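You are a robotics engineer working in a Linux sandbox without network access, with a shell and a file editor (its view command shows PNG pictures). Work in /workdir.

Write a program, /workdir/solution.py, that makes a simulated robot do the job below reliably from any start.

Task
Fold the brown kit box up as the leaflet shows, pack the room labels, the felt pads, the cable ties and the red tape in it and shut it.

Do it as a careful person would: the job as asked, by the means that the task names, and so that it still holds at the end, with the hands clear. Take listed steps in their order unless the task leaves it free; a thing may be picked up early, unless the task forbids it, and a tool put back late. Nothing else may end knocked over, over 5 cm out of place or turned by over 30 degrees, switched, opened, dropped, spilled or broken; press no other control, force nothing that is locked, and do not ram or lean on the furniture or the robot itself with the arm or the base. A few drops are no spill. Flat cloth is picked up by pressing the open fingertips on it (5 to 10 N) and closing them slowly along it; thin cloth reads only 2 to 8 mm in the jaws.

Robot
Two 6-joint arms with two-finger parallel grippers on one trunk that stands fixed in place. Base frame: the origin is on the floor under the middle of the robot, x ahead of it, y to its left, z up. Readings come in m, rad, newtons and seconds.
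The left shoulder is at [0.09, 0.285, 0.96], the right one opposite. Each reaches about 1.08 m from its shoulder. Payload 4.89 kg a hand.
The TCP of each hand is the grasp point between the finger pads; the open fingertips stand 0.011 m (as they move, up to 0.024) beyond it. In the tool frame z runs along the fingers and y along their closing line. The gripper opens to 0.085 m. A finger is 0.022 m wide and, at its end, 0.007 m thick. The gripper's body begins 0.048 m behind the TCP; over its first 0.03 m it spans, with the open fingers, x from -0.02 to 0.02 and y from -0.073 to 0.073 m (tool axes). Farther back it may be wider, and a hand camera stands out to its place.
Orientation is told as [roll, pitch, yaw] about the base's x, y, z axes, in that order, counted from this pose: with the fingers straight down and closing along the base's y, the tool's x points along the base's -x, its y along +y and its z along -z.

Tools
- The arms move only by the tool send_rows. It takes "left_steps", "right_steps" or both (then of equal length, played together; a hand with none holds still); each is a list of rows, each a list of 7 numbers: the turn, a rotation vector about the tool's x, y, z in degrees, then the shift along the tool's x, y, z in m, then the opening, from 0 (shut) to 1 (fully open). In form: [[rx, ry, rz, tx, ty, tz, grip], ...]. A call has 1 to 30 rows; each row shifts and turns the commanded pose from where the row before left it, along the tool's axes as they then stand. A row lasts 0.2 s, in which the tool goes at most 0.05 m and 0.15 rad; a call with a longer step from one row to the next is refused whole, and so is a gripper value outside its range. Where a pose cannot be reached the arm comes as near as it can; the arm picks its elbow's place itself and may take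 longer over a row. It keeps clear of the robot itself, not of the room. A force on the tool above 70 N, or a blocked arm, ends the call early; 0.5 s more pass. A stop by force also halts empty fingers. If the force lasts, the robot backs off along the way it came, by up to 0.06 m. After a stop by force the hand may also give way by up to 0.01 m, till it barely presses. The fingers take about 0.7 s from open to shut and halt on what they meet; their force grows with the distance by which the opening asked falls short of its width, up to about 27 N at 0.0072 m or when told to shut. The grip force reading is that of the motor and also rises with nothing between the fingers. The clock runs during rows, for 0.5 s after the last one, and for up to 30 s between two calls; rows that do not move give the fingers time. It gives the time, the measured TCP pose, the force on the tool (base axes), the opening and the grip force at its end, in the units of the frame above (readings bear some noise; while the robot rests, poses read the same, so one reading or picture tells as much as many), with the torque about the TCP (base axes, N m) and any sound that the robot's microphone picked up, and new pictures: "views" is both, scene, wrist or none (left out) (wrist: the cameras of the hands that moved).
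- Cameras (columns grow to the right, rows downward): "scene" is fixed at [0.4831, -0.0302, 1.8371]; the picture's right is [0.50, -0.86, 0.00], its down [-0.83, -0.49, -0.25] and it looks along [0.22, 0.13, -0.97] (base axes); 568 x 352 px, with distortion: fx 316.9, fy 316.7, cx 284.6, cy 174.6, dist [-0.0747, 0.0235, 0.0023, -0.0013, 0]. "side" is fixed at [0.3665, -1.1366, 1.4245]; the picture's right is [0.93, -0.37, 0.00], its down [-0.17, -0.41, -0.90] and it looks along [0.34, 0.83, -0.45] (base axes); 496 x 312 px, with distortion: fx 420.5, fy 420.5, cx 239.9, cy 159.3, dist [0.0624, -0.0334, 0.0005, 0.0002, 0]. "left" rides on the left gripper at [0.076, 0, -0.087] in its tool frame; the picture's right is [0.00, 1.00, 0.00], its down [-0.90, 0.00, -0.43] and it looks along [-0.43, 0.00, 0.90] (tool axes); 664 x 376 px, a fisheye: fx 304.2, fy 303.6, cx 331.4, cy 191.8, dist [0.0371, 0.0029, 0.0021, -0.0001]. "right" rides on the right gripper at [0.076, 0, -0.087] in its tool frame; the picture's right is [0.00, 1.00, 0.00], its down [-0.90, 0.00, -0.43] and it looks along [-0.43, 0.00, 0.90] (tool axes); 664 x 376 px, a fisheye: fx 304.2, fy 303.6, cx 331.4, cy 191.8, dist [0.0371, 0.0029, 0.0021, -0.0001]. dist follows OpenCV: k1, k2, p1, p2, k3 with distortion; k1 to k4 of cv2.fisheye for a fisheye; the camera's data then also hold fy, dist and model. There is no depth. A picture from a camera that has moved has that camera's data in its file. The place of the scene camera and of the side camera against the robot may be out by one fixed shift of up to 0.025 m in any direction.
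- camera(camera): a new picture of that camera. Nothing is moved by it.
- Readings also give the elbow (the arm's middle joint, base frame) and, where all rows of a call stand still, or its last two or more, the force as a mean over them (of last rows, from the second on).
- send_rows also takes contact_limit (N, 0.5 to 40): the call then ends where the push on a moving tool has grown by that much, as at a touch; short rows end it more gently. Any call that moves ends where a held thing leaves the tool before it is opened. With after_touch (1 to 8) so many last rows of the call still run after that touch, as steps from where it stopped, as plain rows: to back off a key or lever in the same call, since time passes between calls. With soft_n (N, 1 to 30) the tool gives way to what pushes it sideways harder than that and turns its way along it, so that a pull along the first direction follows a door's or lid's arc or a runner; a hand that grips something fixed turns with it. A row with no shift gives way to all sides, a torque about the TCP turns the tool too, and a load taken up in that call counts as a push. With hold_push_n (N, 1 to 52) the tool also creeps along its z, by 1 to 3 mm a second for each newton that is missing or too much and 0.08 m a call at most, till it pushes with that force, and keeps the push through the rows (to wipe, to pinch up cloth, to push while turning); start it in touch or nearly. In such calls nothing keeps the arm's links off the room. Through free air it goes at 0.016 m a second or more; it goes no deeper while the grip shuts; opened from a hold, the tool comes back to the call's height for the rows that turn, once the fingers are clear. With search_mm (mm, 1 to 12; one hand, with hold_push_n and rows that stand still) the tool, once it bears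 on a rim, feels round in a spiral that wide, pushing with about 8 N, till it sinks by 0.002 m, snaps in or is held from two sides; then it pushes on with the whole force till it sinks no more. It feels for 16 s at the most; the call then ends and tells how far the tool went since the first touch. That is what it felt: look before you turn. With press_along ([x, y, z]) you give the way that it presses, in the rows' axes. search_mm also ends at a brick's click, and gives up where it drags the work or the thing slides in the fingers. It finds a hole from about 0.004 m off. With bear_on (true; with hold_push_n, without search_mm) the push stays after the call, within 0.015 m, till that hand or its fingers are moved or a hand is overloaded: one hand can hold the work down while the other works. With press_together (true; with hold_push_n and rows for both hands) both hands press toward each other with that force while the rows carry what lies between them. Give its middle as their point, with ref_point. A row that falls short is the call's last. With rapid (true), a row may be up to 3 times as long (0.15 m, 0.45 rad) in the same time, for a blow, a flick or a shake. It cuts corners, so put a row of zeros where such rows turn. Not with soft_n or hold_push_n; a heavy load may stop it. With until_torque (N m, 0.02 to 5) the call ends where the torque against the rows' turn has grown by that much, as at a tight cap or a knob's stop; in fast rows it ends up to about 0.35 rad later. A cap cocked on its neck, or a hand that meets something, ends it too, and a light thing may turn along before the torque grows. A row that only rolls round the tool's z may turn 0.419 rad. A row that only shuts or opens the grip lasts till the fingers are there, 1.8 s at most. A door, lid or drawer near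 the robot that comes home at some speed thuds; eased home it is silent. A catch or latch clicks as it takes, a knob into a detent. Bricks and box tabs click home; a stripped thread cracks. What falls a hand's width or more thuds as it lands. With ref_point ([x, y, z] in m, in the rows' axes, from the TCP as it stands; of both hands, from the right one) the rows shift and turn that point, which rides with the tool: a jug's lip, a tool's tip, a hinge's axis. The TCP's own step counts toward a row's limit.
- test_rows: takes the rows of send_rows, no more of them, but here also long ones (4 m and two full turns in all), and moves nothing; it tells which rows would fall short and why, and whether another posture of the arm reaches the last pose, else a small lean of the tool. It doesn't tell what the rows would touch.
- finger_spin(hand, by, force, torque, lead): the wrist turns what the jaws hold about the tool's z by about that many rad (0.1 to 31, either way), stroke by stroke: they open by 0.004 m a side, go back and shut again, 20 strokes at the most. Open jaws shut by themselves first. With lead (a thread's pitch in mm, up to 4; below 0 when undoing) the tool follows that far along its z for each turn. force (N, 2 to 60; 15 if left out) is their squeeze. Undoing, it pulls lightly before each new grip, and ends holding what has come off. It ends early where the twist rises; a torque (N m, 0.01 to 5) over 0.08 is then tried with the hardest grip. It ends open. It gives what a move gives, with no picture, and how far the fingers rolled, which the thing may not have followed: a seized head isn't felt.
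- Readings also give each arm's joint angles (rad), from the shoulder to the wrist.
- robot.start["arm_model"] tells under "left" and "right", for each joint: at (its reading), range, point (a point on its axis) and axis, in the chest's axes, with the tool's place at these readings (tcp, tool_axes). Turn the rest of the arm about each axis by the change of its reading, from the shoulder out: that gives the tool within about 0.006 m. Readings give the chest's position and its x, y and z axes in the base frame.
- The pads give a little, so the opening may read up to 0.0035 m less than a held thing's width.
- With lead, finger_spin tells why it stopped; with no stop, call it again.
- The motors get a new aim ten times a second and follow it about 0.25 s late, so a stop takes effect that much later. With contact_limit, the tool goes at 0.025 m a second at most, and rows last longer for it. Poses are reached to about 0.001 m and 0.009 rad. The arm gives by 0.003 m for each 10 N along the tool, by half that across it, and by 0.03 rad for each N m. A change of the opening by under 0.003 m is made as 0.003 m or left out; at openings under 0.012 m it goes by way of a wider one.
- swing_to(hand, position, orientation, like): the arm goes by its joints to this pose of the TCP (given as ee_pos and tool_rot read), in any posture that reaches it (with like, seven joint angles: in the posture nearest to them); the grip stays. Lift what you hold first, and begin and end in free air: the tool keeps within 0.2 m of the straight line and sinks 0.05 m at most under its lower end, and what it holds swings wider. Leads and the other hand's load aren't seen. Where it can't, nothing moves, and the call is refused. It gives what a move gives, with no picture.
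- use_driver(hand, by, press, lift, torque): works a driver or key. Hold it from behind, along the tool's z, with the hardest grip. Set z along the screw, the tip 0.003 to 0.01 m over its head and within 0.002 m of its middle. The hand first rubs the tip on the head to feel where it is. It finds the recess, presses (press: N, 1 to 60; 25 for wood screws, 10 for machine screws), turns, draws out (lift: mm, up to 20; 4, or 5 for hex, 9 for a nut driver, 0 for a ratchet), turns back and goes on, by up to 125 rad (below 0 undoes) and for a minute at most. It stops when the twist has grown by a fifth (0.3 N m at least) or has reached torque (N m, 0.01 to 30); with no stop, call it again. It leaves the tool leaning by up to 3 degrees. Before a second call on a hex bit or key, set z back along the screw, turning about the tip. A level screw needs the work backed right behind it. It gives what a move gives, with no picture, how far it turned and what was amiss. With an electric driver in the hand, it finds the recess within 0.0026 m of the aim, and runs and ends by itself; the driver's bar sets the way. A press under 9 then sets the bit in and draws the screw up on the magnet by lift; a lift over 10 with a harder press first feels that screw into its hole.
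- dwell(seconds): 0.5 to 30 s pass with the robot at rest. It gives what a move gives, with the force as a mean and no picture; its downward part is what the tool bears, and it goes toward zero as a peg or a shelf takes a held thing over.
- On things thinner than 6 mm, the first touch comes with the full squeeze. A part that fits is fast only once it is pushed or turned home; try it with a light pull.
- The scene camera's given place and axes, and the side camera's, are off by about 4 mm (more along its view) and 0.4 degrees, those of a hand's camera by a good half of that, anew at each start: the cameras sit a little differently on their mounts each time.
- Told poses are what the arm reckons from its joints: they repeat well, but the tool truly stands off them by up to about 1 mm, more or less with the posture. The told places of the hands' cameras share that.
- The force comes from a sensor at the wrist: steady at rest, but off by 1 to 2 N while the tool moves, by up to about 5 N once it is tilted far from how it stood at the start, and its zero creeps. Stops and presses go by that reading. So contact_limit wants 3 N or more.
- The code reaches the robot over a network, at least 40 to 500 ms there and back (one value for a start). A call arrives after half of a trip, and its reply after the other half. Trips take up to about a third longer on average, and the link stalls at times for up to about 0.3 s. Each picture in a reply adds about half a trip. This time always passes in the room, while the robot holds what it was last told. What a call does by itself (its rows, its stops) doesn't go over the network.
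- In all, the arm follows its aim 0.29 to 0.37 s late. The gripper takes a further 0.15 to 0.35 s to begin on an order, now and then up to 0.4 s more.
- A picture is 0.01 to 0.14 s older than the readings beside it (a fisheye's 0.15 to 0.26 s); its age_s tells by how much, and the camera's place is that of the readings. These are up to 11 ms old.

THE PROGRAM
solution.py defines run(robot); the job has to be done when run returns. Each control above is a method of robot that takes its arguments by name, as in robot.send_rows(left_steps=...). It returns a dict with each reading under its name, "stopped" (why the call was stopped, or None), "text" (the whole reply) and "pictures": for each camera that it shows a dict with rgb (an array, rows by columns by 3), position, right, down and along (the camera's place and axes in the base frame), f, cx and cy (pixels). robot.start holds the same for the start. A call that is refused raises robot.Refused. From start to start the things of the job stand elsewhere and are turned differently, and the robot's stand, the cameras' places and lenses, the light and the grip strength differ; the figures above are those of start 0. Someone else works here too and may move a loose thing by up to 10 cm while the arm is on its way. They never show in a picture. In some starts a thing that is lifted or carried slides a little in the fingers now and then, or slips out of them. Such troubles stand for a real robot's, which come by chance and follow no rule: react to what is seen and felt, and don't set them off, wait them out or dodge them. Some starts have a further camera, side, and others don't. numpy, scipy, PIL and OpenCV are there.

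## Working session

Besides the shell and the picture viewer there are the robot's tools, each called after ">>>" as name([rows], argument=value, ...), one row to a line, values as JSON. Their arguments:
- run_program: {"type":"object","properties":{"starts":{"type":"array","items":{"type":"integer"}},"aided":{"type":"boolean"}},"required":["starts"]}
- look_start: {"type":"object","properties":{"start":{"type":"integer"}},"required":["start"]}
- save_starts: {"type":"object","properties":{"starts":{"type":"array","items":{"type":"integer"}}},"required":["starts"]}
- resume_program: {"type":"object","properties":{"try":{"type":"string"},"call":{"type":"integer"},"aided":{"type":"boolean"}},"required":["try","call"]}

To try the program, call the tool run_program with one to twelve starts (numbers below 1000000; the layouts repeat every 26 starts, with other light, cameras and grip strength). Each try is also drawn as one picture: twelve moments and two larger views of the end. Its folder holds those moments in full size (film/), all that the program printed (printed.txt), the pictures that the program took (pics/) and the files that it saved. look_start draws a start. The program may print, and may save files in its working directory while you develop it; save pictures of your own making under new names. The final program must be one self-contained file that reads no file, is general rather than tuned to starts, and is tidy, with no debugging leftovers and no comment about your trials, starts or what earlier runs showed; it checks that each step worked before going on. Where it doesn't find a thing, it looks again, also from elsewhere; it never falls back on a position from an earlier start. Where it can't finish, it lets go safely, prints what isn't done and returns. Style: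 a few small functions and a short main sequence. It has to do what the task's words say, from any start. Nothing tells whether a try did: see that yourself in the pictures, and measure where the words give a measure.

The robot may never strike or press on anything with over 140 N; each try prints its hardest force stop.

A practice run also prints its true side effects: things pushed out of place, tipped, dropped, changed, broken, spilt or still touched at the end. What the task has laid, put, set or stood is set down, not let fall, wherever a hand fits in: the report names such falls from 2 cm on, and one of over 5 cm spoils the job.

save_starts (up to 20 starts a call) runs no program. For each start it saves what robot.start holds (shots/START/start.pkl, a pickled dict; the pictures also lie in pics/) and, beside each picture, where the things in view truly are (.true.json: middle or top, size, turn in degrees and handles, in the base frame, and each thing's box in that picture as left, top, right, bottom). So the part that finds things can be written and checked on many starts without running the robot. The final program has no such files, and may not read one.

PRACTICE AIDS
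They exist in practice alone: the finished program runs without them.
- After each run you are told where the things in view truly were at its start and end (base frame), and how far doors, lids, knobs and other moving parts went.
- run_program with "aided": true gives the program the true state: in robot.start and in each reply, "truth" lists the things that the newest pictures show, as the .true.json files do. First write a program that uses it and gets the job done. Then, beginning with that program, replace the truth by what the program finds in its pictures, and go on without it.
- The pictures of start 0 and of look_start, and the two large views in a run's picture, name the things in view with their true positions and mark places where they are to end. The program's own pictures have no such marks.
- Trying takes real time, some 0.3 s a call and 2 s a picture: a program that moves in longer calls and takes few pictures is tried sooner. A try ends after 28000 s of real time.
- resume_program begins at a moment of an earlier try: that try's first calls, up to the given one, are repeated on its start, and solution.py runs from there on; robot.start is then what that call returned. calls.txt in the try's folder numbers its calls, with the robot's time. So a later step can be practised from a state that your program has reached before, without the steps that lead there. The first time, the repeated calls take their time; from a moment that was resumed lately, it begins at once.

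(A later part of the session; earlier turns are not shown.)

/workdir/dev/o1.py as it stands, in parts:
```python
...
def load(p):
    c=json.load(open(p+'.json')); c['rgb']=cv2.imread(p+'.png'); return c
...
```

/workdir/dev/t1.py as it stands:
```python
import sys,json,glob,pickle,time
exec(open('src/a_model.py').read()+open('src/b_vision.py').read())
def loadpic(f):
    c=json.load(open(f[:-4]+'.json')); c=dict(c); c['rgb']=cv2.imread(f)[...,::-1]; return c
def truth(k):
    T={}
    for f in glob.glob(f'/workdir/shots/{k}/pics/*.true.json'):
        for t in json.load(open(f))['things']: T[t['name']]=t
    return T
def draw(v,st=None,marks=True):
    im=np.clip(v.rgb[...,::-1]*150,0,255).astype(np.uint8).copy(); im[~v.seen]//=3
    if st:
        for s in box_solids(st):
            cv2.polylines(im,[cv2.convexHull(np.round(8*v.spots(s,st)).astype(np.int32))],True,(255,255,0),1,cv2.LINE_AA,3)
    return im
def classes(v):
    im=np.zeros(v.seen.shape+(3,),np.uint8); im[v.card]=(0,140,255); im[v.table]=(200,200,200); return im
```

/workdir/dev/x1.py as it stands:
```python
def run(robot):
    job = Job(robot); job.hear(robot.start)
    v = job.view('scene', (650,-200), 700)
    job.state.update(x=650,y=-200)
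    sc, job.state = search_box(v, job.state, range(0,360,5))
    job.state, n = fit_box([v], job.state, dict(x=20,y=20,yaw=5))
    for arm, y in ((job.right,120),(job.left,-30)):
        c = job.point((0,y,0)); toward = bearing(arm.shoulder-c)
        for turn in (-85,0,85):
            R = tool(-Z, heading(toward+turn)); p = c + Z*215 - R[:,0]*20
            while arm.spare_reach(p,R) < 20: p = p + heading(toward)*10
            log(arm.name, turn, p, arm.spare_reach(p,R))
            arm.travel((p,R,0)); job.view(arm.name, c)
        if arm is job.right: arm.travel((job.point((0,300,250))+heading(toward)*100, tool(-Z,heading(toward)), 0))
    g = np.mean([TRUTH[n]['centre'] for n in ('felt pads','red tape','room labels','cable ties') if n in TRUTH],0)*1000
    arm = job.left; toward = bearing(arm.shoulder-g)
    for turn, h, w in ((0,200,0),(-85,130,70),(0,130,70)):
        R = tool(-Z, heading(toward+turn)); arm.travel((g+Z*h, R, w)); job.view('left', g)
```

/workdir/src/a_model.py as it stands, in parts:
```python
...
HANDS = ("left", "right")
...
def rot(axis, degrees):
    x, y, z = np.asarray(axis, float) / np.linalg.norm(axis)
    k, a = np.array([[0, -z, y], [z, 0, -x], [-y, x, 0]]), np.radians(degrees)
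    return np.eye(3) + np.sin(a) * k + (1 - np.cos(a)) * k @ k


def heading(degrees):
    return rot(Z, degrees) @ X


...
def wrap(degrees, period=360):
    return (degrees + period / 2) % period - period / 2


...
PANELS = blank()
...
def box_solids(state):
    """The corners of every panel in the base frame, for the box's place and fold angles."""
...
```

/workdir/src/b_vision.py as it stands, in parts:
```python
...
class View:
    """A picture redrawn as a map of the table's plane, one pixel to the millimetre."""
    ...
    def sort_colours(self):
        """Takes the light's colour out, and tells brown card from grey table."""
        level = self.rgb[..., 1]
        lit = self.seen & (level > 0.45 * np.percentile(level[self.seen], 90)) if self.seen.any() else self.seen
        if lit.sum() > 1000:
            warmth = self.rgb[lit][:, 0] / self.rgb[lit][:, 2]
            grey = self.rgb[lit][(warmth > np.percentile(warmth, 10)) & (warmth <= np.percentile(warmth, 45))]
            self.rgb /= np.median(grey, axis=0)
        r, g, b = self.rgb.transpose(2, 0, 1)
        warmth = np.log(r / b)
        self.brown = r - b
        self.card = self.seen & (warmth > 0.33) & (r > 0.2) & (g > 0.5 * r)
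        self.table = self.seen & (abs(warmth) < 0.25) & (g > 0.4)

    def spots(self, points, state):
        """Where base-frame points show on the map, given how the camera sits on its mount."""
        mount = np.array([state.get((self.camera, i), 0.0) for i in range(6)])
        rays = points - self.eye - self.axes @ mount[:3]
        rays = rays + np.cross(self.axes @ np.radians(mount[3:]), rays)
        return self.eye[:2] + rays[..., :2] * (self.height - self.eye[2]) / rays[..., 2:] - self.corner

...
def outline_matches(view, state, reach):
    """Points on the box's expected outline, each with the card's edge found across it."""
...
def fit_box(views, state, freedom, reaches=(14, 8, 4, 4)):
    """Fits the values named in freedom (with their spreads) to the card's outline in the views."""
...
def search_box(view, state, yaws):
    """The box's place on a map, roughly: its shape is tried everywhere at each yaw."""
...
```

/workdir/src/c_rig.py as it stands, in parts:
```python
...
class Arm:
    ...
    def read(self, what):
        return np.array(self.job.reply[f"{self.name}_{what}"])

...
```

>>> run_program(starts=[26,35,39,32], aided=true)

```text
start 26: the program crashed; ended at 0 s after 1 calls; force stops 0; side effects: none; picture: runs/040_start26/film.png
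truly, at the start (base frame, m): brown kit box middle [0.773, -0.065, 0.741], turned 152.0 degrees; room labels middle [0.895, 0.31, 0.753], turned -87.0 degrees; brown kit box inside top [0.772, -0.066, 0.743], turned 152.0 degrees; felt pads middle [0.828, 0.255, 0.754], turned -95.0 degrees; cable ties middle [0.7, 0.295, 0.753], turned -88.0 degrees; red tape middle [0.767, 0.32, 0.753], turned -90.0 degrees; brown kit box right back ear middle [0.61, -0.105, 0.741], turned to 0.0 degrees (shut 90.0, open 0.0); brown kit box right lid wing middle [0.565, -0.21, 0.741], turned to 0.0 degrees (shut 90.0, open 0.0); brown kit box right side middle [0.663, -0.006, 0.741], turned to 0.0 degrees (shut 90.0, open 0.0); brown kit box back wall middle [0.718, -0.165, 0.741], turned to -0.0 degrees (shut 90.0, open 0.0); brown kit box lid middle [0.666, -0.261, 0.741], turned to -0.0 degrees (shut 90.0, open 0.0); brown kit box lid flap middle [0.617, -0.353, 0.741], turned to 0.0 degrees (shut 90.0, open 0.0); brown kit box right front ear middle [0.717, 0.093, 0.741], turned to -0.0 degrees (shut 90.0, open 0.0); brown kit box left lid wing middle [0.764, -0.318, 0.741], turned to 0.0 degrees (shut 90.0, open 0.0); brown kit box left back ear middle [0.828, -0.223, 0.741], turned to 0.0 degrees (shut 90.0, open 0.0)
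truly, at the end (base frame, m): brown kit box middle [0.773, -0.065, 0.741], turned 152.0 degrees; room labels middle [0.895, 0.31, 0.753], turned -87.0 degrees; brown kit box inside top [0.772, -0.066, 0.743], turned 152.0 degrees; felt pads middle [0.828, 0.255, 0.754], turned -95.0 degrees; cable ties middle [0.7, 0.295, 0.753], turned -88.0 degrees; red tape middle [0.767, 0.32, 0.753], turned -90.0 degrees; brown kit box right back ear middle [0.61, -0.105, 0.741], turned to 0.0 degrees (shut 90.0, open 0.0); brown kit box right lid wing middle [0.565, -0.21, 0.741], turned to 0.0 degrees (shut 90.0, open 0.0); brown kit box right side middle [0.663, -0.006, 0.741], turned to 0.0 degrees (shut 90.0, open 0.0); brown kit box back wall middle [0.718, -0.165, 0.741], turned to -0.0 degrees (shut 90.0, open 0.0); brown kit box lid middle [0.666, -0.261, 0.741], turned to -0.0 degrees (shut 90.0, open 0.0); brown kit box lid flap middle [0.617, -0.353, 0.741], turned to 0.0 degrees (shut 90.0, open 0.0); brown kit box right front ear middle [0.717, 0.093, 0.741], turned to -0.0 degrees (shut 90.0, open 0.0); brown kit box left lid wing middle [0.764, -0.318, 0.741], turned to 0.0 degrees (shut 90.0, open 0.0); brown kit box left back ear middle [0.828, -0.223, 0.741], turned to 0.0 degrees (shut 90.0, open 0.0)
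truly, parts that move: brown kit box right back ear turns from 90 (shut) to 0 (open) degrees: 0 at the start, 0 to 0 on the way, 0 at the end; brown kit box right lid wing turns from 90 (shut) to 0 (open) degrees: 0 at the start, 0 to 0 on the way, 0 at the end; brown kit box right side turns from 90 (shut) to 0 (open) degrees: 0 at the start, 0 to 0 on the way, 0 at the end; brown kit box back wall turns from 90 (shut) to 0 (open) degrees: -0 at the start, -0 to -0 on the way, -0 at the end; brown kit box lid turns from 90 (shut) to 0 (open) degrees: -0 at the start, -0 to -0 on the way, -0 at the end; brown kit box lid flap turns from 90 (shut) to 0 (open) degrees: 0 at the start, 0 to 0 on the way, 0 at the end; brown kit box right front ear turns from 90 (shut) to 0 (open) degrees: -0 at the start, -0 to -0 on the way, -0 at the end; brown kit box left lid wing turns from 90 (shut) to 0 (open) degrees: 0 at the start, 0 to 0 on the way, 0 at the end
Traceback (most recent call last):
  File "solution.py", line 434, in run
    v = job.view('scene', (650,-200), 700)
  File "solution.py", line 426, in view
    v = _view(self, camera, centre, half)
  File "solution.py", line 406, in view
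    view = View(camera, self.reply["pictures"][camera], centre, half, self.left.blobs() + self.right.blobs())
                                                                      ~~~~~~~~~~~~~~~^^
  File "solution.py", line 294, in blobs
    place, axes = self.pose()
                  ~~~~~~~~~^^
  File "solution.py", line 282, in pose
    return 1000 * self.read("ee_pos"), Rotation.from_euler("xyz", self.read("tool_rot")).as_matrix() @ rot(Y, 180)
                  ~~~~~~~~~^^^^^^^^^^
  File "solution.py", line 276, in read
    return np.array(self.job.reply[f"{self.name}_{what}"])
                    ~~~~~~~~~~~~~~^^^^^^^^^^^^^^^^^^^^^^^
KeyError: 'left_ee_pos'

start 35: the program crashed; ended at 0 s after 1 calls; force stops 0; side effects: none; picture: runs/040_start35/film.png
truly, at the start (base frame, m): brown kit box middle [0.829, -0.036, 0.741], turned 145.0 degrees; room labels middle [0.869, 0.396, 0.753], turned -90.0 degrees; brown kit box inside top [0.828, -0.037, 0.743], turned 145.0 degrees; felt pads middle [0.799, 0.345, 0.754], turned -98.0 degrees; cable ties middle [0.674, 0.392, 0.753], turned -91.0 degrees; red tape middle [0.742, 0.413, 0.753], turned -93.0 degrees; brown kit box right lid wing middle [0.606, -0.156, 0.741], turned to 0.0 degrees (shut 90.0, open 0.0); brown kit box right back ear middle [0.663, -0.057, 0.741], turned to 0.0 degrees (shut 90.0, open 0.0); brown kit box lid middle [0.701, -0.219, 0.741], turned to 0.0 degrees (shut 90.0, open 0.0); brown kit box back wall middle [0.763, -0.129, 0.741], turned to -0.0 degrees (shut 90.0, open 0.0); brown kit box lid flap middle [0.641, -0.304, 0.741], turned to 0.0 degrees (shut 90.0, open 0.0); brown kit box right side middle [0.727, 0.035, 0.741], turned to 0.0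 degrees (shut 90.0, open 0.0); brown kit box left lid wing middle [0.791, -0.287, 0.741], turned to 0.0 degrees (shut 90.0, open 0.0); brown kit box left back ear middle [0.866, -0.199, 0.741], turned to 0.0 degrees (shut 90.0, open 0.0); brown kit box right front ear middle [0.792, 0.128, 0.741], turned to -0.0 degrees (shut 90.0, open 0.0); goods tray middle [0.773, 0.377, 0.746], turned -93.0 degrees
truly, at the end (base frame, m): brown kit box middle [0.829, -0.036, 0.741], turned 145.0 degrees; room labels middle [0.869, 0.396, 0.753], turned -90.0 degrees; brown kit box inside top [0.828, -0.037, 0.743], turned 145.0 degrees; felt pads middle [0.799, 0.345, 0.754], turned -98.0 degrees; cable ties middle [0.674, 0.392, 0.753], turned -91.0 degrees; red tape middle [0.742, 0.413, 0.753], turned -93.0 degrees; brown kit box right lid wing middle [0.606, -0.156, 0.741], turned to 0.0 degrees (shut 90.0, open 0.0); brown kit box right back ear middle [0.663, -0.057, 0.741], turned to 0.0 degrees (shut 90.0, open 0.0); brown kit box lid middle [0.701, -0.219, 0.741], turned to 0.0 degrees (shut 90.0, open 0.0); brown kit box back wall middle [0.763, -0.129, 0.741], turned to -0.0 degrees (shut 90.0, open 0.0); brown kit box lid flap middle [0.641, -0.304, 0.741], turned to 0.0 degrees (shut 90.0, open 0.0); brown kit box right side middle [0.727, 0.035, 0.741], turned to 0.0 degrees (shut 90.0, open 0.0); brown kit box left lid wing middle [0.791, -0.287, 0.741], turned to 0.0 degrees (shut 90.0, open 0.0); brown kit box left back ear middle [0.866, -0.199, 0.741], turned to 0.0 degrees (shut 90.0, open 0.0); brown kit box right front ear middle [0.792, 0.128, 0.741], turned to -0.0 degrees (shut 90.0, open 0.0); goods tray middle [0.773, 0.377, 0.746], turned -93.0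 degrees
truly, parts that move: brown kit box right lid wing turns from 90 (shut) to 0 (open) degrees: 0 at the start, 0 to 0 on the way, 0 at the end; brown kit box right back ear turns from 90 (shut) to 0 (open) degrees: 0 at the start, 0 to 0 on the way, 0 at the end; brown kit box lid turns from 90 (shut) to 0 (open) degrees: 0 at the start, 0 to 0 on the way, 0 at the end; brown kit box back wall turns from 90 (shut) to 0 (open) degrees: -0 at the start, -0 to -0 on the way, -0 at the end; brown kit box lid flap turns from 90 (shut) to 0 (open) degrees: 0 at the start, 0 to 0 on the way, 0 at the end; brown kit box right side turns from 90 (shut) to 0 (open) degrees: 0 at the start, 0 to 0 on the way, 0 at the end; brown kit box left lid wing turns from 90 (shut) to 0 (open) degrees: 0 at the start, 0 to 0 on the way, 0 at the end; brown kit box left back ear turns from 90 (shut) to 0 (open) degrees: 0 at the start, 0 to 0 on the way, 0 at the end
Traceback (most recent call last):
  File "solution.py", line 434, in run
    v = job.view('scene', (650,-200), 700)
  File "solution.py", line 426, in view
    v = _view(self, camera, centre, half)
  File "solution.py", line 406, in view
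    view = View(camera, self.reply["pictures"][camera], centre, half, self.left.blobs() + self.right.blobs())
                                                                      ~~~~~~~~~~~~~~~^^
  File "solution.py", line 294, in blobs
    place, axes = self.pose()
                  ~~~~~~~~~^^
  File "solution.py", line 282, in pose
    return 1000 * self.read("ee_pos"), Rotation.from_euler("xyz", self.read("tool_rot")).as_matrix() @ rot(Y, 180)
                  ~~~~~~~~~^^^^^^^^^^
  File "solution.py", line 276, in read
    return np.array(self.job.reply[f"{self.name}_{what}"])
                    ~~~~~~~~~~~~~~^^^^^^^^^^^^^^^^^^^^^^^
KeyError: 'left_ee_pos'

start 39: the program crashed; ended at 0 s after 1 calls; force stops 0; side effects: none; picture: runs/040_start39/film.png
truly, at the start (base frame, m): brown kit box middle [0.791, 0.053, 0.741], turned 160.0 degrees; room labels middle [0.933, 0.397, 0.753], turned -84.0 degrees; brown kit box inside top [0.791, 0.052, 0.743], turned 160.0 degrees; felt pads middle [0.869, 0.338, 0.754], turned -92.0 degrees; cable ties middle [0.739, 0.371, 0.753], turned -85.0 degrees; red tape middle [0.804, 0.399, 0.753], turned -87.0 degrees; brown kit box right back ear middle [0.636, -0.01, 0.741], turned to 0.0 degrees (shut 90.0, open 0.0); brown kit box right lid wing middle [0.607, -0.121, 0.741], turned to 0.0 degrees (shut 90.0, open 0.0); brown kit box back wall middle [0.752, -0.054, 0.741], turned to -0.0 degrees (shut 90.0, open 0.0); brown kit box lid middle [0.715, -0.157, 0.741], turned to -0.0 degrees (shut 90.0, open 0.0); brown kit box right side middle [0.675, 0.096, 0.741], turned to -0.0 degrees (shut 90.0, open 0.0); brown kit box lid flap middle [0.68, -0.255, 0.741], turned to 0.0 degrees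 (shut 90.0, open 0.0); brown kit box right front ear middle [0.713, 0.201, 0.741], turned to -0.0 degrees (shut 90.0, open 0.0); brown kit box left lid wing middle [0.821, -0.198, 0.741], turned to 0.0 degrees (shut 90.0, open 0.0); goods tray middle [0.839, 0.366, 0.746], turned -87.0 degrees; brown kit box left back ear middle [0.869, -0.095, 0.741], turned to 0.0 degrees (shut 90.0, open 0.0)
truly, at the end (base frame, m): brown kit box middle [0.791, 0.053, 0.741], turned 160.0 degrees; room labels middle [0.933, 0.397, 0.753], turned -84.0 degrees; brown kit box inside top [0.791, 0.052, 0.743], turned 160.0 degrees; felt pads middle [0.869, 0.338, 0.754], turned -92.0 degrees; cable ties middle [0.739, 0.371, 0.753], turned -85.0 degrees; red tape middle [0.804, 0.399, 0.753], turned -87.0 degrees; brown kit box right back ear middle [0.636, -0.01, 0.741], turned to 0.0 degrees (shut 90.0, open 0.0); brown kit box right lid wing middle [0.607, -0.121, 0.741], turned to 0.0 degrees (shut 90.0, open 0.0); brown kit box back wall middle [0.752, -0.054, 0.741], turned to -0.0 degrees (shut 90.0, open 0.0); brown kit box lid middle [0.715, -0.157, 0.741], turned to -0.0 degrees (shut 90.0, open 0.0); brown kit box right side middle [0.675, 0.096, 0.741], turned to -0.0 degrees (shut 90.0, open 0.0); brown kit box lid flap middle [0.68, -0.255, 0.741], turned to 0.0 degrees (shut 90.0, open 0.0); brown kit box right front ear middle [0.713, 0.201, 0.741], turned to -0.0 degrees (shut 90.0, open 0.0); brown kit box left lid wing middle [0.821, -0.198, 0.741], turned to 0.0 degrees (shut 90.0, open 0.0); brown kit box left back ear middle [0.869, -0.095, 0.741], turned to 0.0 degrees (shut 90.0, open 0.0); goods tray middle [0.839, 0.366, 0.746], turned -87.0 degrees
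truly, parts that move: brown kit box right back ear turns from 90 (shut) to 0 (open) degrees: 0 at the start, 0 to 0 on the way, 0 at the end; brown kit box right lid wing turns from 90 (shut) to 0 (open) degrees: 0 at the start, 0 to 0 on the way, 0 at the end; brown kit box back wall turns from 90 (shut) to 0 (open) degrees: -0 at the start, -0 to -0 on the way, -0 at the end; brown kit box lid turns from 90 (shut) to 0 (open) degrees: -0 at the start, -0 to -0 on the way, -0 at the end; brown kit box right side turns from 90 (shut) to 0 (open) degrees: -0 at the start, -0 to -0 on the way, -0 at the end; brown kit box lid flap turns from 90 (shut) to 0 (open) degrees: 0 at the start, 0 to 0 on the way, 0 at the end; brown kit box right front ear turns from 90 (shut) to 0 (open) degrees: -0 at the start, -0 to -0 on the way, -0 at the end; brown kit box left lid wing turns from 90 (shut) to 0 (open) degrees: 0 at the start, 0 to 0 on the way, 0 at the end
Traceback (most recent call last):
  File "solution.py", line 434, in run
    v = job.view('scene', (650,-200), 700)
  File "solution.py", line 426, in view
    v = _view(self, camera, centre, half)
  File "solution.py", line 406, in view
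    view = View(camera, self.reply["pictures"][camera], centre, half, self.left.blobs() + self.right.blobs())
                                                                      ~~~~~~~~~~~~~~~^^
  File "solution.py", line 294, in blobs
    place, axes = self.pose()
                  ~~~~~~~~~^^
  File "solution.py", line 282, in pose
    return 1000 * self.read("ee_pos"), Rotation.from_euler("xyz", self.read("tool_rot")).as_matrix() @ rot(Y, 180)
                  ~~~~~~~~~^^^^^^^^^^
  File "solution.py", line 276, in read
    return np.array(self.job.reply[f"{self.name}_{what}"])
                    ~~~~~~~~~~~~~~^^^^^^^^^^^^^^^^^^^^^^^
KeyError: 'left_ee_pos'

start 32: the program crashed; ended at 0 s after 1 calls; force stops 0; side effects: none; picture: runs/040_start32/film.png
truly, at the start (base frame, m): brown kit box middle [0.823, -0.036, 0.741], turned 156.0 degrees; room labels middle [0.702, 0.484, 0.753], turned 11.0 degrees; brown kit box inside top [0.823, -0.037, 0.743], turned 156.0 degrees; felt pads middle [0.765, 0.425, 0.754], turned 3.0 degrees; cable ties middle [0.743, 0.293, 0.753], turned 10.0 degrees; red tape middle [0.709, 0.356, 0.753], turned 8.0 degrees; brown kit box right back ear middle [0.664, -0.089, 0.741], turned to 0.0 degrees (shut 90.0, open 0.0); brown kit box right side middle [0.71, 0.014, 0.741], turned to 0.0 degrees (shut 90.0, open 0.0); brown kit box right lid wing middle [0.628, -0.198, 0.741], turned to 0.0 degrees (shut 90.0, open 0.0); brown kit box back wall middle [0.777, -0.141, 0.741], turned to -0.0 degrees (shut 90.0, open 0.0); goods tray middle [0.739, 0.393, 0.746], turned 8.0 degrees; brown kit box right front ear middle [0.755, 0.117, 0.741], turned to -0.0 degrees (shut 90.0, open 0.0); brown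 kit box lid middle [0.733, -0.24, 0.741], turned to 0.0 degrees (shut 90.0, open 0.0)
truly, at the end (base frame, m): brown kit box middle [0.823, -0.036, 0.741], turned 156.0 degrees; room labels middle [0.702, 0.484, 0.753], turned 11.0 degrees; brown kit box inside top [0.823, -0.037, 0.743], turned 156.0 degrees; felt pads middle [0.765, 0.425, 0.754], turned 3.0 degrees; cable ties middle [0.743, 0.293, 0.753], turned 10.0 degrees; red tape middle [0.709, 0.356, 0.753], turned 8.0 degrees; brown kit box right back ear middle [0.664, -0.089, 0.741], turned to 0.0 degrees (shut 90.0, open 0.0); brown kit box right side middle [0.71, 0.014, 0.741], turned to 0.0 degrees (shut 90.0, open 0.0); brown kit box right lid wing middle [0.628, -0.198, 0.741], turned to 0.0 degrees (shut 90.0, open 0.0); brown kit box back wall middle [0.777, -0.141, 0.741], turned to -0.0 degrees (shut 90.0, open 0.0); goods tray middle [0.739, 0.393, 0.746], turned 8.0 degrees; brown kit box right front ear middle [0.755, 0.117, 0.741], turned to -0.0 degrees (shut 90.0, open 0.0); brown kit box lid middle [0.733, -0.24, 0.741], turned to 0.0 degrees (shut 90.0, open 0.0)
truly, parts that move: brown kit box right back ear turns from 90 (shut) to 0 (open) degrees: 0 at the start, 0 to 0 on the way, 0 at the end; brown kit box right side turns from 90 (shut) to 0 (open) degrees: 0 at the start, 0 to 0 on the way, 0 at the end; brown kit box right lid wing turns from 90 (shut) to 0 (open) degrees: 0 at the start, 0 to 0 on the way, 0 at the end; brown kit box back wall turns from 90 (shut) to 0 (open) degrees: -0 at the start, -0 to -0 on the way, -0 at the end; brown kit box right front ear turns from 90 (shut) to 0 (open) degrees: -0 at the start, -0 to -0 on the way, -0 at the end; brown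 kit box lid turns from 90 (shut) to 0 (open) degrees: 0 at the start, 0 to 0 on the way, 0 at the end
Traceback (most recent call last):
  File "solution.py", line 434, in run
    v = job.view('scene', (650,-200), 700)
  File "solution.py", line 426, in view
    v = _view(self, camera, centre, half)
  File "solution.py", line 406, in view
    view = View(camera, self.reply["pictures"][camera], centre, half, self.left.blobs() + self.right.blobs())
                                                                      ~~~~~~~~~~~~~~~^^
  File "solution.py", line 294, in blobs
    place, axes = self.pose()
                  ~~~~~~~~~^^
  File "solution.py", line 282, in pose
    return 1000 * self.read("ee_pos"), Rotation.from_euler("xyz", self.read("tool_rot")).as_matrix() @ rot(Y, 180)
                  ~~~~~~~~~^^^^^^^^^^
  File "solution.py", line 276, in read
    return np.array(self.job.reply[f"{self.name}_{what}"])
                    ~~~~~~~~~~~~~~^^^^^^^^^^^^^^^^^^^^^^^
KeyError: 'left_ee_pos'
```

```bash
cd /workdir; sed -i 's/(warmth > np.percentile(warmth, 10))/(warmth >= np.percentile(warmth, 10))/' src/b_vision.py; dev/mk dev/x1.py; python3 dev/mock.py 13
```

```text
mock done: t=36 calls=10 pics=10
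```

>>> run_program(starts=[35,39,32], aided=true)

```text
start 35: the program ran to its end; ended at 43 s after 20 calls; force stops 0; side effects: none; picture: runs/041_start35/film.png
truly, at the start (base frame, m): brown kit box middle [0.829, -0.036, 0.741], turned 145.0 degrees; room labels middle [0.869, 0.396, 0.753], turned -90.0 degrees; brown kit box inside top [0.828, -0.037, 0.743], turned 145.0 degrees; felt pads middle [0.799, 0.345, 0.754], turned -98.0 degrees; cable ties middle [0.674, 0.392, 0.753], turned -91.0 degrees; red tape middle [0.742, 0.413, 0.753], turned -93.0 degrees; brown kit box right lid wing middle [0.606, -0.156, 0.741], turned to 0.0 degrees (shut 90.0, open 0.0); brown kit box right back ear middle [0.663, -0.057, 0.741], turned to 0.0 degrees (shut 90.0, open 0.0); brown kit box lid middle [0.701, -0.219, 0.741], turned to 0.0 degrees (shut 90.0, open 0.0); brown kit box back wall middle [0.763, -0.129, 0.741], turned to -0.0 degrees (shut 90.0, open 0.0); brown kit box lid flap middle [0.641, -0.304, 0.741], turned to 0.0 degrees (shut 90.0, open 0.0); brown kit box right side middle [0.727, 0.035, 0.741], turned to 0.0 degrees (shut 90.0, open 0.0); brown kit box left lid wing middle [0.791, -0.287, 0.741], turned to 0.0 degrees (shut 90.0, open 0.0); brown kit box left back ear middle [0.866, -0.199, 0.741], turned to 0.0 degrees (shut 90.0, open 0.0); brown kit box right front ear middle [0.792, 0.128, 0.741], turned to -0.0 degrees (shut 90.0, open 0.0); goods tray middle [0.773, 0.377, 0.746], turned -93.0 degrees
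truly, at the end (base frame, m): brown kit box middle [0.829, -0.036, 0.741], turned 145.0 degrees; room labels middle [0.869, 0.396, 0.753], turned -90.0 degrees; brown kit box inside top [0.828, -0.037, 0.743], turned 145.0 degrees; felt pads middle [0.799, 0.345, 0.754], turned -98.0 degrees; cable ties middle [0.674, 0.392, 0.753], turned -91.0 degrees; red tape middle [0.742, 0.413, 0.753], turned -93.0 degrees; goods tray middle [0.773, 0.377, 0.746], turned -93.0 degrees; brown kit box lid flap middle [0.641, -0.304, 0.741], turned to 0.0 degrees (shut 90.0, open 0.0); brown kit box right front ear middle [0.792, 0.128, 0.741], turned to -0.0 degrees (shut 90.0, open 0.0); brown kit box right lid wing middle [0.606, -0.156, 0.741], turned to 0.0 degrees (shut 90.0, open 0.0); brown kit box lid middle [0.701, -0.219, 0.741], turned to 0.0 degrees (shut 90.0, open 0.0); brown kit box left lid wing middle [0.791, -0.287, 0.741], turned to 0.0 degrees (shut 90.0, open 0.0); brown kit box inner wall middle [0.93, 0.108, 0.741], turned to -0.0 degrees (shut 90.0, open 0.0); brown kit box wall top middle [0.912, 0.083, 0.741], turned to -0.0 degrees (shut 90.0, open 0.0); brown kit box front wall middle [0.894, 0.058, 0.741], turned to -0.0 degrees (shut 90.0, open 0.0); brown kit box right side middle [0.727, 0.035, 0.741], turned to 0.0 degrees (shut 90.0, open 0.0)
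truly, parts that move: brown kit box right lid wing turns from 90 (shut) to 0 (open) degrees: 0 at the start, 0 to 0 on the way, 0 at the end; brown kit box right back ear turns from 90 (shut) to 0 (open) degrees: 0 at the start, 0 to 0 on the way, 0 at the end; brown kit box lid turns from 90 (shut) to 0 (open) degrees: 0 at the start, 0 to 0 on the way, 0 at the end; brown kit box back wall turns from 90 (shut) to 0 (open) degrees: -0 at the start, -0 to -0 on the way, -0 at the end; brown kit box lid flap turns from 90 (shut) to 0 (open) degrees: 0 at the start, 0 to 0 on the way, 0 at the end; brown kit box right side turns from 90 (shut) to 0 (open) degrees: 0 at the start, 0 to 0 on the way, 0 at the end; brown kit box left lid wing turns from 90 (shut) to 0 (open) degrees: 0 at the start, 0 to 0 on the way, 0 at the end; brown kit box left back ear turns from 90 (shut) to 0 (open) degrees: 0 at the start, 0 to 0 on the way, 0 at the end

start 39: the program ran to its end; ended at 42 s after 20 calls; force stops 0; side effects: none; picture: runs/041_start39/film.png
truly, at the start (base frame, m): brown kit box middle [0.791, 0.053, 0.741], turned 160.0 degrees; room labels middle [0.933, 0.397, 0.753], turned -84.0 degrees; brown kit box inside top [0.791, 0.052, 0.743], turned 160.0 degrees; felt pads middle [0.869, 0.338, 0.754], turned -92.0 degrees; cable ties middle [0.739, 0.371, 0.753], turned -85.0 degrees; red tape middle [0.804, 0.399, 0.753], turned -87.0 degrees; brown kit box right back ear middle [0.636, -0.01, 0.741], turned to 0.0 degrees (shut 90.0, open 0.0); brown kit box right lid wing middle [0.607, -0.121, 0.741], turned to 0.0 degrees (shut 90.0, open 0.0); brown kit box back wall middle [0.752, -0.054, 0.741], turned to -0.0 degrees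 (shut 90.0, open 0.0); brown kit box lid middle [0.715, -0.157, 0.741], turned to -0.0 degrees (shut 90.0, open 0.0); brown kit box right side middle [0.675, 0.096, 0.741], turned to -0.0 degrees (shut 90.0, open 0.0); brown kit box lid flap middle [0.68, -0.255, 0.741], turned to 0.0 degrees (shut 90.0, open 0.0); brown kit box right front ear middle [0.713, 0.201, 0.741], turned to -0.0 degrees (shut 90.0, open 0.0); brown kit box left lid wing middle [0.821, -0.198, 0.741], turned to 0.0 degrees (shut 90.0, open 0.0); goods tray middle [0.839, 0.366, 0.746], turned -87.0 degrees; brown kit box left back ear middle [0.869, -0.095, 0.741], turned to 0.0 degrees (shut 90.0, open 0.0)
truly, at the end (base frame, m): brown kit box middle [0.791, 0.053, 0.741], turned 160.0 degrees; room labels middle [0.933, 0.397, 0.753], turned -84.0 degrees; brown kit box inside top [0.791, 0.052, 0.743], turned 160.0 degrees; felt pads middle [0.869, 0.338, 0.754], turned -92.0 degrees; cable ties middle [0.739, 0.371, 0.753], turned -85.0 degrees; red tape middle [0.804, 0.399, 0.753], turned -87.0 degrees; goods tray middle [0.839, 0.366, 0.746], turned -87.0 degrees; brown kit box inner wall middle [0.851, 0.218, 0.741], turned to -0.0 degrees (shut 90.0, open 0.0); brown kit box wall top middle [0.841, 0.19, 0.741], turned to -0.0 degrees (shut 90.0, open 0.0); brown kit box right front ear middle [0.713, 0.201, 0.741], turned to -0.0 degrees (shut 90.0, open 0.0); brown kit box front wall middle [0.83, 0.161, 0.741], turned to -0.0 degrees (shut 90.0, open 0.0); brown kit box lid flap middle [0.68, -0.255, 0.741], turned to 0.0 degrees (shut 90.0, open 0.0); brown kit box right lid wing middle [0.607, -0.121, 0.741], turned to 0.0 degrees (shut 90.0, open 0.0); brown kit box lid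 middle [0.715, -0.157, 0.741], turned to -0.0 degrees (shut 90.0, open 0.0); brown kit box left front ear middle [0.946, 0.117, 0.741], turned to -0.0 degrees (shut 90.0, open 0.0); brown kit box left lid wing middle [0.821, -0.198, 0.741], turned to 0.0 degrees (shut 90.0, open 0.0)
truly, parts that move: brown kit box right back ear turns from 90 (shut) to 0 (open) degrees: 0 at the start, 0 to 0 on the way, 0 at the end; brown kit box right lid wing turns from 90 (shut) to 0 (open) degrees: 0 at the start, 0 to 0 on the way, 0 at the end; brown kit box back wall turns from 90 (shut) to 0 (open) degrees: -0 at the start, -0 to -0 on the way, -0 at the end; brown kit box lid turns from 90 (shut) to 0 (open) degrees: -0 at the start, -0 to -0 on the way, -0 at the end; brown kit box right side turns from 90 (shut) to 0 (open) degrees: -0 at the start, -0 to -0 on the way, -0 at the end; brown kit box lid flap turns from 90 (shut) to 0 (open) degrees: 0 at the start, 0 to 0 on the way, 0 at the end; brown kit box right front ear turns from 90 (shut) to 0 (open) degrees: -0 at the start, -0 to -0 on the way, -0 at the end; brown kit box left lid wing turns from 90 (shut) to 0 (open) degrees: 0 at the start, 0 to 0 on the way, 0 at the end

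start 32: the program ran to its end; ended at 45 s after 20 calls; force stops 0; side effects: none; picture: runs/041_start32/film.png
truly, at the start (base frame, m): brown kit box middle [0.823, -0.036, 0.741], turned 156.0 degrees; room labels middle [0.702, 0.484, 0.753], turned 11.0 degrees; brown kit box inside top [0.823, -0.037, 0.743], turned 156.0 degrees; felt pads middle [0.765, 0.425, 0.754], turned 3.0 degrees; cable ties middle [0.743, 0.293, 0.753], turned 10.0 degrees; red tape middle [0.709, 0.356, 0.753], turned 8.0 degrees; brown kit box right back ear middle [0.664, -0.089, 0.741], turned to 0.0 degrees (shut 90.0, open 0.0); brown kit box right side middle [0.71, 0.014, 0.741], turned to 0.0 degrees (shut 90.0, open 0.0); brown kit box right lid wing middle [0.628, -0.198, 0.741], turned to 0.0 degrees (shut 90.0, open 0.0); brown kit box back wall middle [0.777, -0.141, 0.741], turned to -0.0 degrees (shut 90.0, open 0.0); goods tray middle [0.739, 0.393, 0.746], turned 8.0 degrees; brown kit box right front ear middle [0.755, 0.117, 0.741], turned to -0.0 degrees (shut 90.0, open 0.0); brown kit box lid middle [0.733, -0.24, 0.741], turned to 0.0 degrees (shut 90.0, open 0.0)
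truly, at the end (base frame, m): brown kit box middle [0.823, -0.036, 0.741], turned 156.0 degrees; room labels middle [0.702, 0.484, 0.753], turned 11.0 degrees; brown kit box inside top [0.823, -0.037, 0.743], turned 156.0 degrees; felt pads middle [0.765, 0.425, 0.754], turned 3.0 degrees; cable ties middle [0.743, 0.293, 0.753], turned 10.0 degrees; red tape middle [0.709, 0.356, 0.753], turned 8.0 degrees; goods tray middle [0.739, 0.393, 0.746], turned 8.0 degrees; brown kit box lid flap middle [0.691, -0.336, 0.741], turned to 0.0 degrees (shut 90.0, open 0.0); brown kit box right lid wing middle [0.628, -0.198, 0.741], turned to 0.0 degrees (shut 90.0, open 0.0); brown kit box lid middle [0.733, -0.24, 0.741], turned to 0.0 degrees (shut 90.0, open 0.0); brown kit box right front ear middle [0.755, 0.117, 0.741], turned to -0.0 degrees (shut 90.0, open 0.0); brown kit box left lid wing middle [0.836, -0.289, 0.741], turned to 0.0 degrees (shut 90.0, open 0.0); brown kit box inner wall middle [0.894, 0.125, 0.741], turned to -0.0 degrees (shut 90.0, open 0.0); brown kit box right back ear middle [0.664, -0.089, 0.741], turned to 0.0 degrees (shut 90.0, open 0.0); brown kit box wall top middle [0.882, 0.097, 0.741], turned to -0.0 degrees (shut 90.0, open 0.0); brown kit box back wall middle [0.777, -0.141, 0.741], turned to -0.0 degrees (shut 90.0, open 0.0)
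truly, parts that move: brown kit box right back ear turns from 90 (shut) to 0 (open) degrees: 0 at the start, 0 to 0 on the way, 0 at the end; brown kit box right side turns from 90 (shut) to 0 (open) degrees: 0 at the start, 0 to 0 on the way, 0 at the end; brown kit box right lid wing turns from 90 (shut) to 0 (open) degrees: 0 at the start, 0 to 0 on the way, 0 at the end; brown kit box back wall turns from 90 (shut) to 0 (open) degrees: -0 at the start, -0 to -0 on the way, -0 at the end; brown kit box right front ear turns from 90 (shut) to 0 (open) degrees: -0 at the start, -0 to -0 on the way, -0 at the end; brown kit box lid turns from 90 (shut) to 0 (open) degrees: 0 at the start, 0 to 0 on the way, 0 at the end; brown kit box left back ear turns from 90 (shut) to 0 (open) degrees: 0 at the start, 0 to 0 on the way, 0 at the end; brown kit box left lid wing turns from 90 (shut) to 0 (open) degrees: 0 at the start, 0 to 0 on the way, 0 at the end
```

```bash
cd /workdir; ls runs/041_start35 | tr '\n' ' '; cat >> dev/t1.py <<'E'
np.set_printoptions(precision=1, suppress=True, linewidth=200)
def loadview(f, centre=None, half=None):
    d=pickle.load(open(f,'rb')); c=d['centre'] if centre is None else centre
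    v=View(d['camera'],d['pic'],(c[0],c[1],d['state']['z']),half or d['half'],d['blobs']); v.d=d
    if d['edge']: v.card &= v.grid@heading(d['edge'][0])[:2]-d['edge'][1] > 4
    return v
def grid(ims,cols,sc=1,out='view/a.png'):
    ims=[cv2.resize(i,None,fx=sc,fy=sc,interpolation=cv2.INTER_AREA) for i in ims]
    while len(ims)%cols: ims.append(ims[0]*0)
    cv2.imwrite(out,np.vstack([np.hstack(ims[i:i+cols]) for i in range(0,len(ims),cols)]))
E
python3 - <<'E'
exec(open('dev/t1.py').read())
ims=[]
for k in (35,39,32):
    vs=[loadview(f'runs/041_start{k}/v00{i}.pkl') for i in range(2,8)]
    T=vs[-1].d['truth']['brown kit box']; s0=vs[0].d['state']
    err=lambda s: np.array([s['x']-T['centre'][0]*1000,s['y']-T['centre'][1]*1000,s['z']-740,wrap(s['yaw']-T['yaw'])])
    for v in vs:
        sc,s=search_box(v,s0,s0['yaw']+np.arange(-10,11,5)); s,n=fit_box([v],s,dict(x=10,y=10,yaw=3)); print(k,v.camera,'%.2f'%sc,n,err(s))
    fr=dict(x=10,y=10,yaw=3,z=10); fr.update({(h,i):(2.5 if i<3 else .25) for i in range(6) for h in HANDS})
    t0=time.time(); s,n=fit_box(vs,s,fr); print(' joint',n,err(s),[np.array([s[h,i]*(1 if i<3 else 10) for i in range(6)]) for h in HANDS],'%.1fs'%(time.time()-t0))
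    for v in vs:
        s1,n=fit_box([v],s,dict(x=10,y=10,yaw=3)); print('   ',n,err(s1),end='')
    print()
    if k==39: ims=[draw(v,s) for v in vs[:3]]+[classes(v) for v in vs[:3]]
grid(ims,3,.7)
E
```

```text
calls.txt film film.png log.txt pics printed.txt solution.py v001.pkl v002.pkl v003.pkl v004.pkl v005.pkl v006.pkl v007.pkl v008.pkl v009.pkl v010.pkl 35 right 1.13 143 [-1.1  0.6  0.   0. ]
35 right 1.18 137 [-0.2  0.   0.  -0.4]
35 right 1.25 137 [0.3 2.9 0.  0.2]
35 left 0.92 106 [-1.8 -0.1  0.  -0. ]
35 left 1.36 163 [-0.2 -0.5  0.  -0.5]
35 left 0.94 110 [ 0.9  1.1  0.  -0.3]
 joint 800 [-0.2  1.2 -0.2 -0.2] [array([ 0.9, -2. , -1.4,  1.5, -0.5,  1.1]), array([-0.5, -1.3, -0.5,  0.7, -1. , -2.6])] 0.5s
    142 [-0.1  1.5 -0.2 -0.2]    142 [-0.3  0.8 -0.2 -0.5]    135 [-0.   1.3 -0.2 -0.1]    116 [-0.3  0.6 -0.2  0.1]    180 [-0.4  1.  -0.2 -0.3]    128 [-0.3  1.1 -0.2 -0.2]
39 right 0.93 114 [-1.  -0.9  0.   0.2]
39 right 1.16 124 [-0.4 -1.5  0.  -0.1]
39 right 0.99 99 [-0.2  0.6  0.   0.3]
39 left 0.76 103 [ 2.8  3.6  0.  -0.3]
39 left 1.22 141 [-2.6  4.8  0.  -0.2]
39 left 0.81 107 [-3.2 -0.7  0.   0.1]
 joint 674 [-0.5  0.5  0.8  0. ] [array([-1.5,  0.7,  1.2,  4.2,  0.3,  2.3]), array([-0.5, -1.4, -1.2,  2.3, -1.6, -0.7])] 0.5s
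    111 [-0.6 -0.2  0.8  0.2]    117 [-0.8  0.3  0.8 -0.1]    106 [-0.6  0.2  0.8  0.2]    88 [-0.3  1.3  0.8 -0.2]    147 [-0.7  0.8  0.8  0.1]    105 [0.1 1.  0.8 0.2]
32 right 1.13 126 [-2.4 -3.9  0.   0.1]
32 right 1.24 118 [-0.8 -1.4  0.   0.4]
32 right 1.16 108 [ 3.4 -1.7  0.   0.1]
32 left 0.99 126 [-1.8  1.   0.  -0.1]
32 left 1.49 152 [-3.8 -3.3  0.   0.1]
32 left 0.91 130 [ 0.4 -1.9  0.  -0. ]
 joint 823 [-0.6 -1.5  2.1  0.5] [array([ 1. ,  1.2,  0.2,  1.8, -2.2,  4.3]), array([ 2. ,  1.4,  1.6,  0.8, -0.6,  2.7])] 0.7s
    146 [-0.8 -2.1  2.1  0.6]    148 [-0.7 -1.6  2.1  0.3]    142 [-0.8 -1.9  2.1  0.6]    130 [-0.6 -0.8  2.1  0.4]    182 [-0.4 -0.7  2.1  0.5]    128 [0.1 0.1 2.1 0.4]
```

View /workdir/view/a.png

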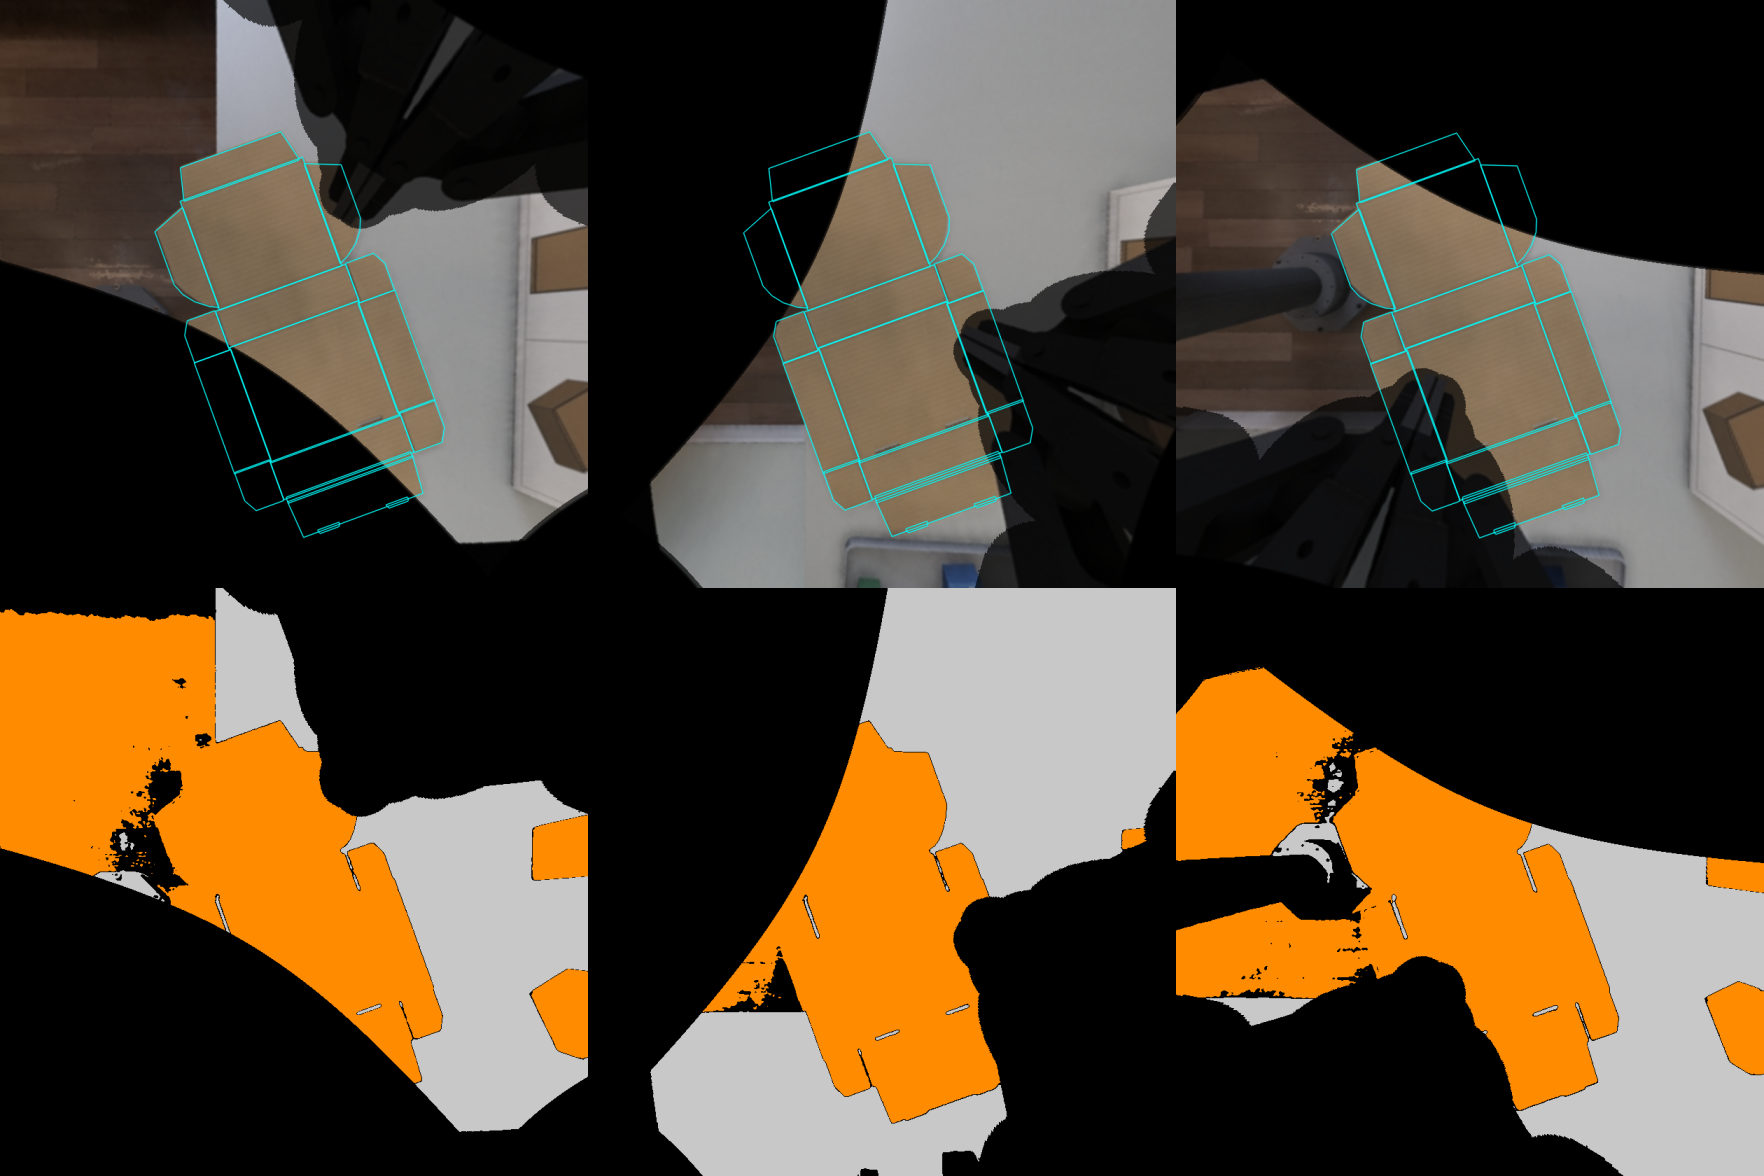

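```bash
cd /workdir; python3 - <<'E'
exec(open('dev/t1.py').read())
ims=[]
for k in (35,39,32):
    for i in (8,9,10):
        v=loadview(f'runs/041_start{k}/v{i:03d}.pkl',half=220); ims.append(draw(v))
        hsv=cv2.cvtColor(v.rgb,cv2.COLOR_RGB2HSV)
        for n in ('room labels','felt pads','cable ties','red tape'):
            t=v.d['truth'][n]; c=np.array(t['centre'])*1000+[0,0,9]; Q=rot(Z,t['yaw'])
            P=np.array([c+Q@(a*t['size'][0]*400,b*t['size'][1]*400,0) for a in np.linspace(-1,1,9) for b in (-1,1)]) if n!='red tape' else np.array([c+22*heading(a) for a in range(0,360,20)])
            sp=v.spots(P,{}).astype(int).clip(0,439); ok=v.seen[sp[:,1],sp[:,0]]
            if ok.sum()>5: print(n[:4],np.round(np.median(hsv[sp[ok,1],sp[ok,0]],0)*[1,100,100]).astype(int),end=' ')
        print()
grid(ims,5,.8)
# outline residuals
acc={}
for k in (35,39,32):
    vs=[loadview(f'runs/041_start{k}/v00{i}.pkl') for i in range(2,8)]
    s0=vs[0].d['state']; sc,s=search_box(vs[1],s0,[s0['yaw']])
    fr=dict(x=10,y=10,yaw=3,z=10); fr.update({(h,i):(2.5 if i<3 else .25) for i in range(6) for h in HANDS})
    s,n=fit_box(vs,s,fr); C=np.vstack(box_solids(s)); F=np.vstack([p[3] for p in PANELS.values()])
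    for v in vs:
        i,j,t,nrm,found=outline_matches(v,s,5); sp=v.spots(C,s); r=found-((sp[i]+(sp[j]-sp[i])*t)*nrm).sum(1)
        for a,b,x in zip(i,j,r):
            key=tuple(sorted([(abs(F[a,0]),F[a,1]),(abs(F[b,0]),F[b,1])])); acc.setdefault(key,[]).append(x)
for key,x in sorted(acc.items(),key=lambda e:e[0][0][1]):
    if len(x)>8: print([tuple(map(float,p)) for p in key],len(x),'%.2f +- %.2f'%(np.median(x),np.std(x)))
E
```

```text
room [ 44  80 134] felt [217  59  89] cabl [138  24  81] red  [  3  70 102] 
room [ 44  84 134] felt [216  59  89] cabl [134  30  75] red  [ 2 71 99] 
room [ 44  79 136] felt [216  62  91] cabl [138  24  79] red  [  3  74 100] 
room [ 44  81 132] felt [218  47  91] cabl [138  33  62] red  [  3  58 102] 
room [ 45  79 146] felt [219  40 108] cabl [122  16  80] red  [  3  67 104] 
room [ 44  74 146] felt [217  57 101] cabl [137  38  72] red  [  3  67 101] 
room [ 43  73 132] felt [217  55  88] cabl [128  25  81] red  [  3  49 122] 
room [ 44  84 134] felt [223  32 103] cabl [131  28  85] red  [  3  69 119] 
room [ 43  73 133] felt [217  56  90] cabl [132  31  75] red  [  3  58 117] 
[(38.0, -204.0), (66.0, -204.0)] 90 0.13 +- 0.71
[(90.0, -201.0), (90.0, -201.0)] 213 0.25 +- 0.68
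[(90.0, -201.0), (94.0, -148.3)] 201 0.13 +- 0.40
[(99.0, -142.5), (140.0, -142.5)] 161 0.53 +- 0.70
[(140.0, -142.5), (150.5, -124.0)] 71 -0.96 +- 0.40
[(150.5, -124.0), (150.5, -83.2)] 161 -1.34 +- 0.21
[(151.0, -83.2), (151.0, 83.2)] 745 0.11 +- 0.45
[(150.5, 83.2), (150.5, 124.0)] 186 -1.29 +- 0.86
[(92.0, 141.5), (92.0, 304.5)] 26 0.50 +- 1.05
[(99.0, 142.5), (140.0, 142.5)] 159 -0.11 +- 0.58
[(140.0, 142.5), (150.5, 124.0)] 64 -1.17 +- 0.54
[(104.0, 151.0), (121.0, 164.0)] 66 -0.61 +- 0.76
[(121.0, 164.0), (133.0, 179.0)] 55 -3.01 +- 0.67
[(133.0, 179.0), (140.0, 196.0)] 43 -3.50 +- 0.69
[(140.0, 196.0), (140.0, 276.0)] 134 -1.45 +- 0.98
[(92.0, 295.0), (140.0, 276.0)] 92 1.69 +- 0.73
[(75.5, 349.0), (75.5, 349.0)] 149 0.19 +- 0.68
[(75.5, 349.0), (86.5, 304.5)] 95 0.28 +- 0.52
```

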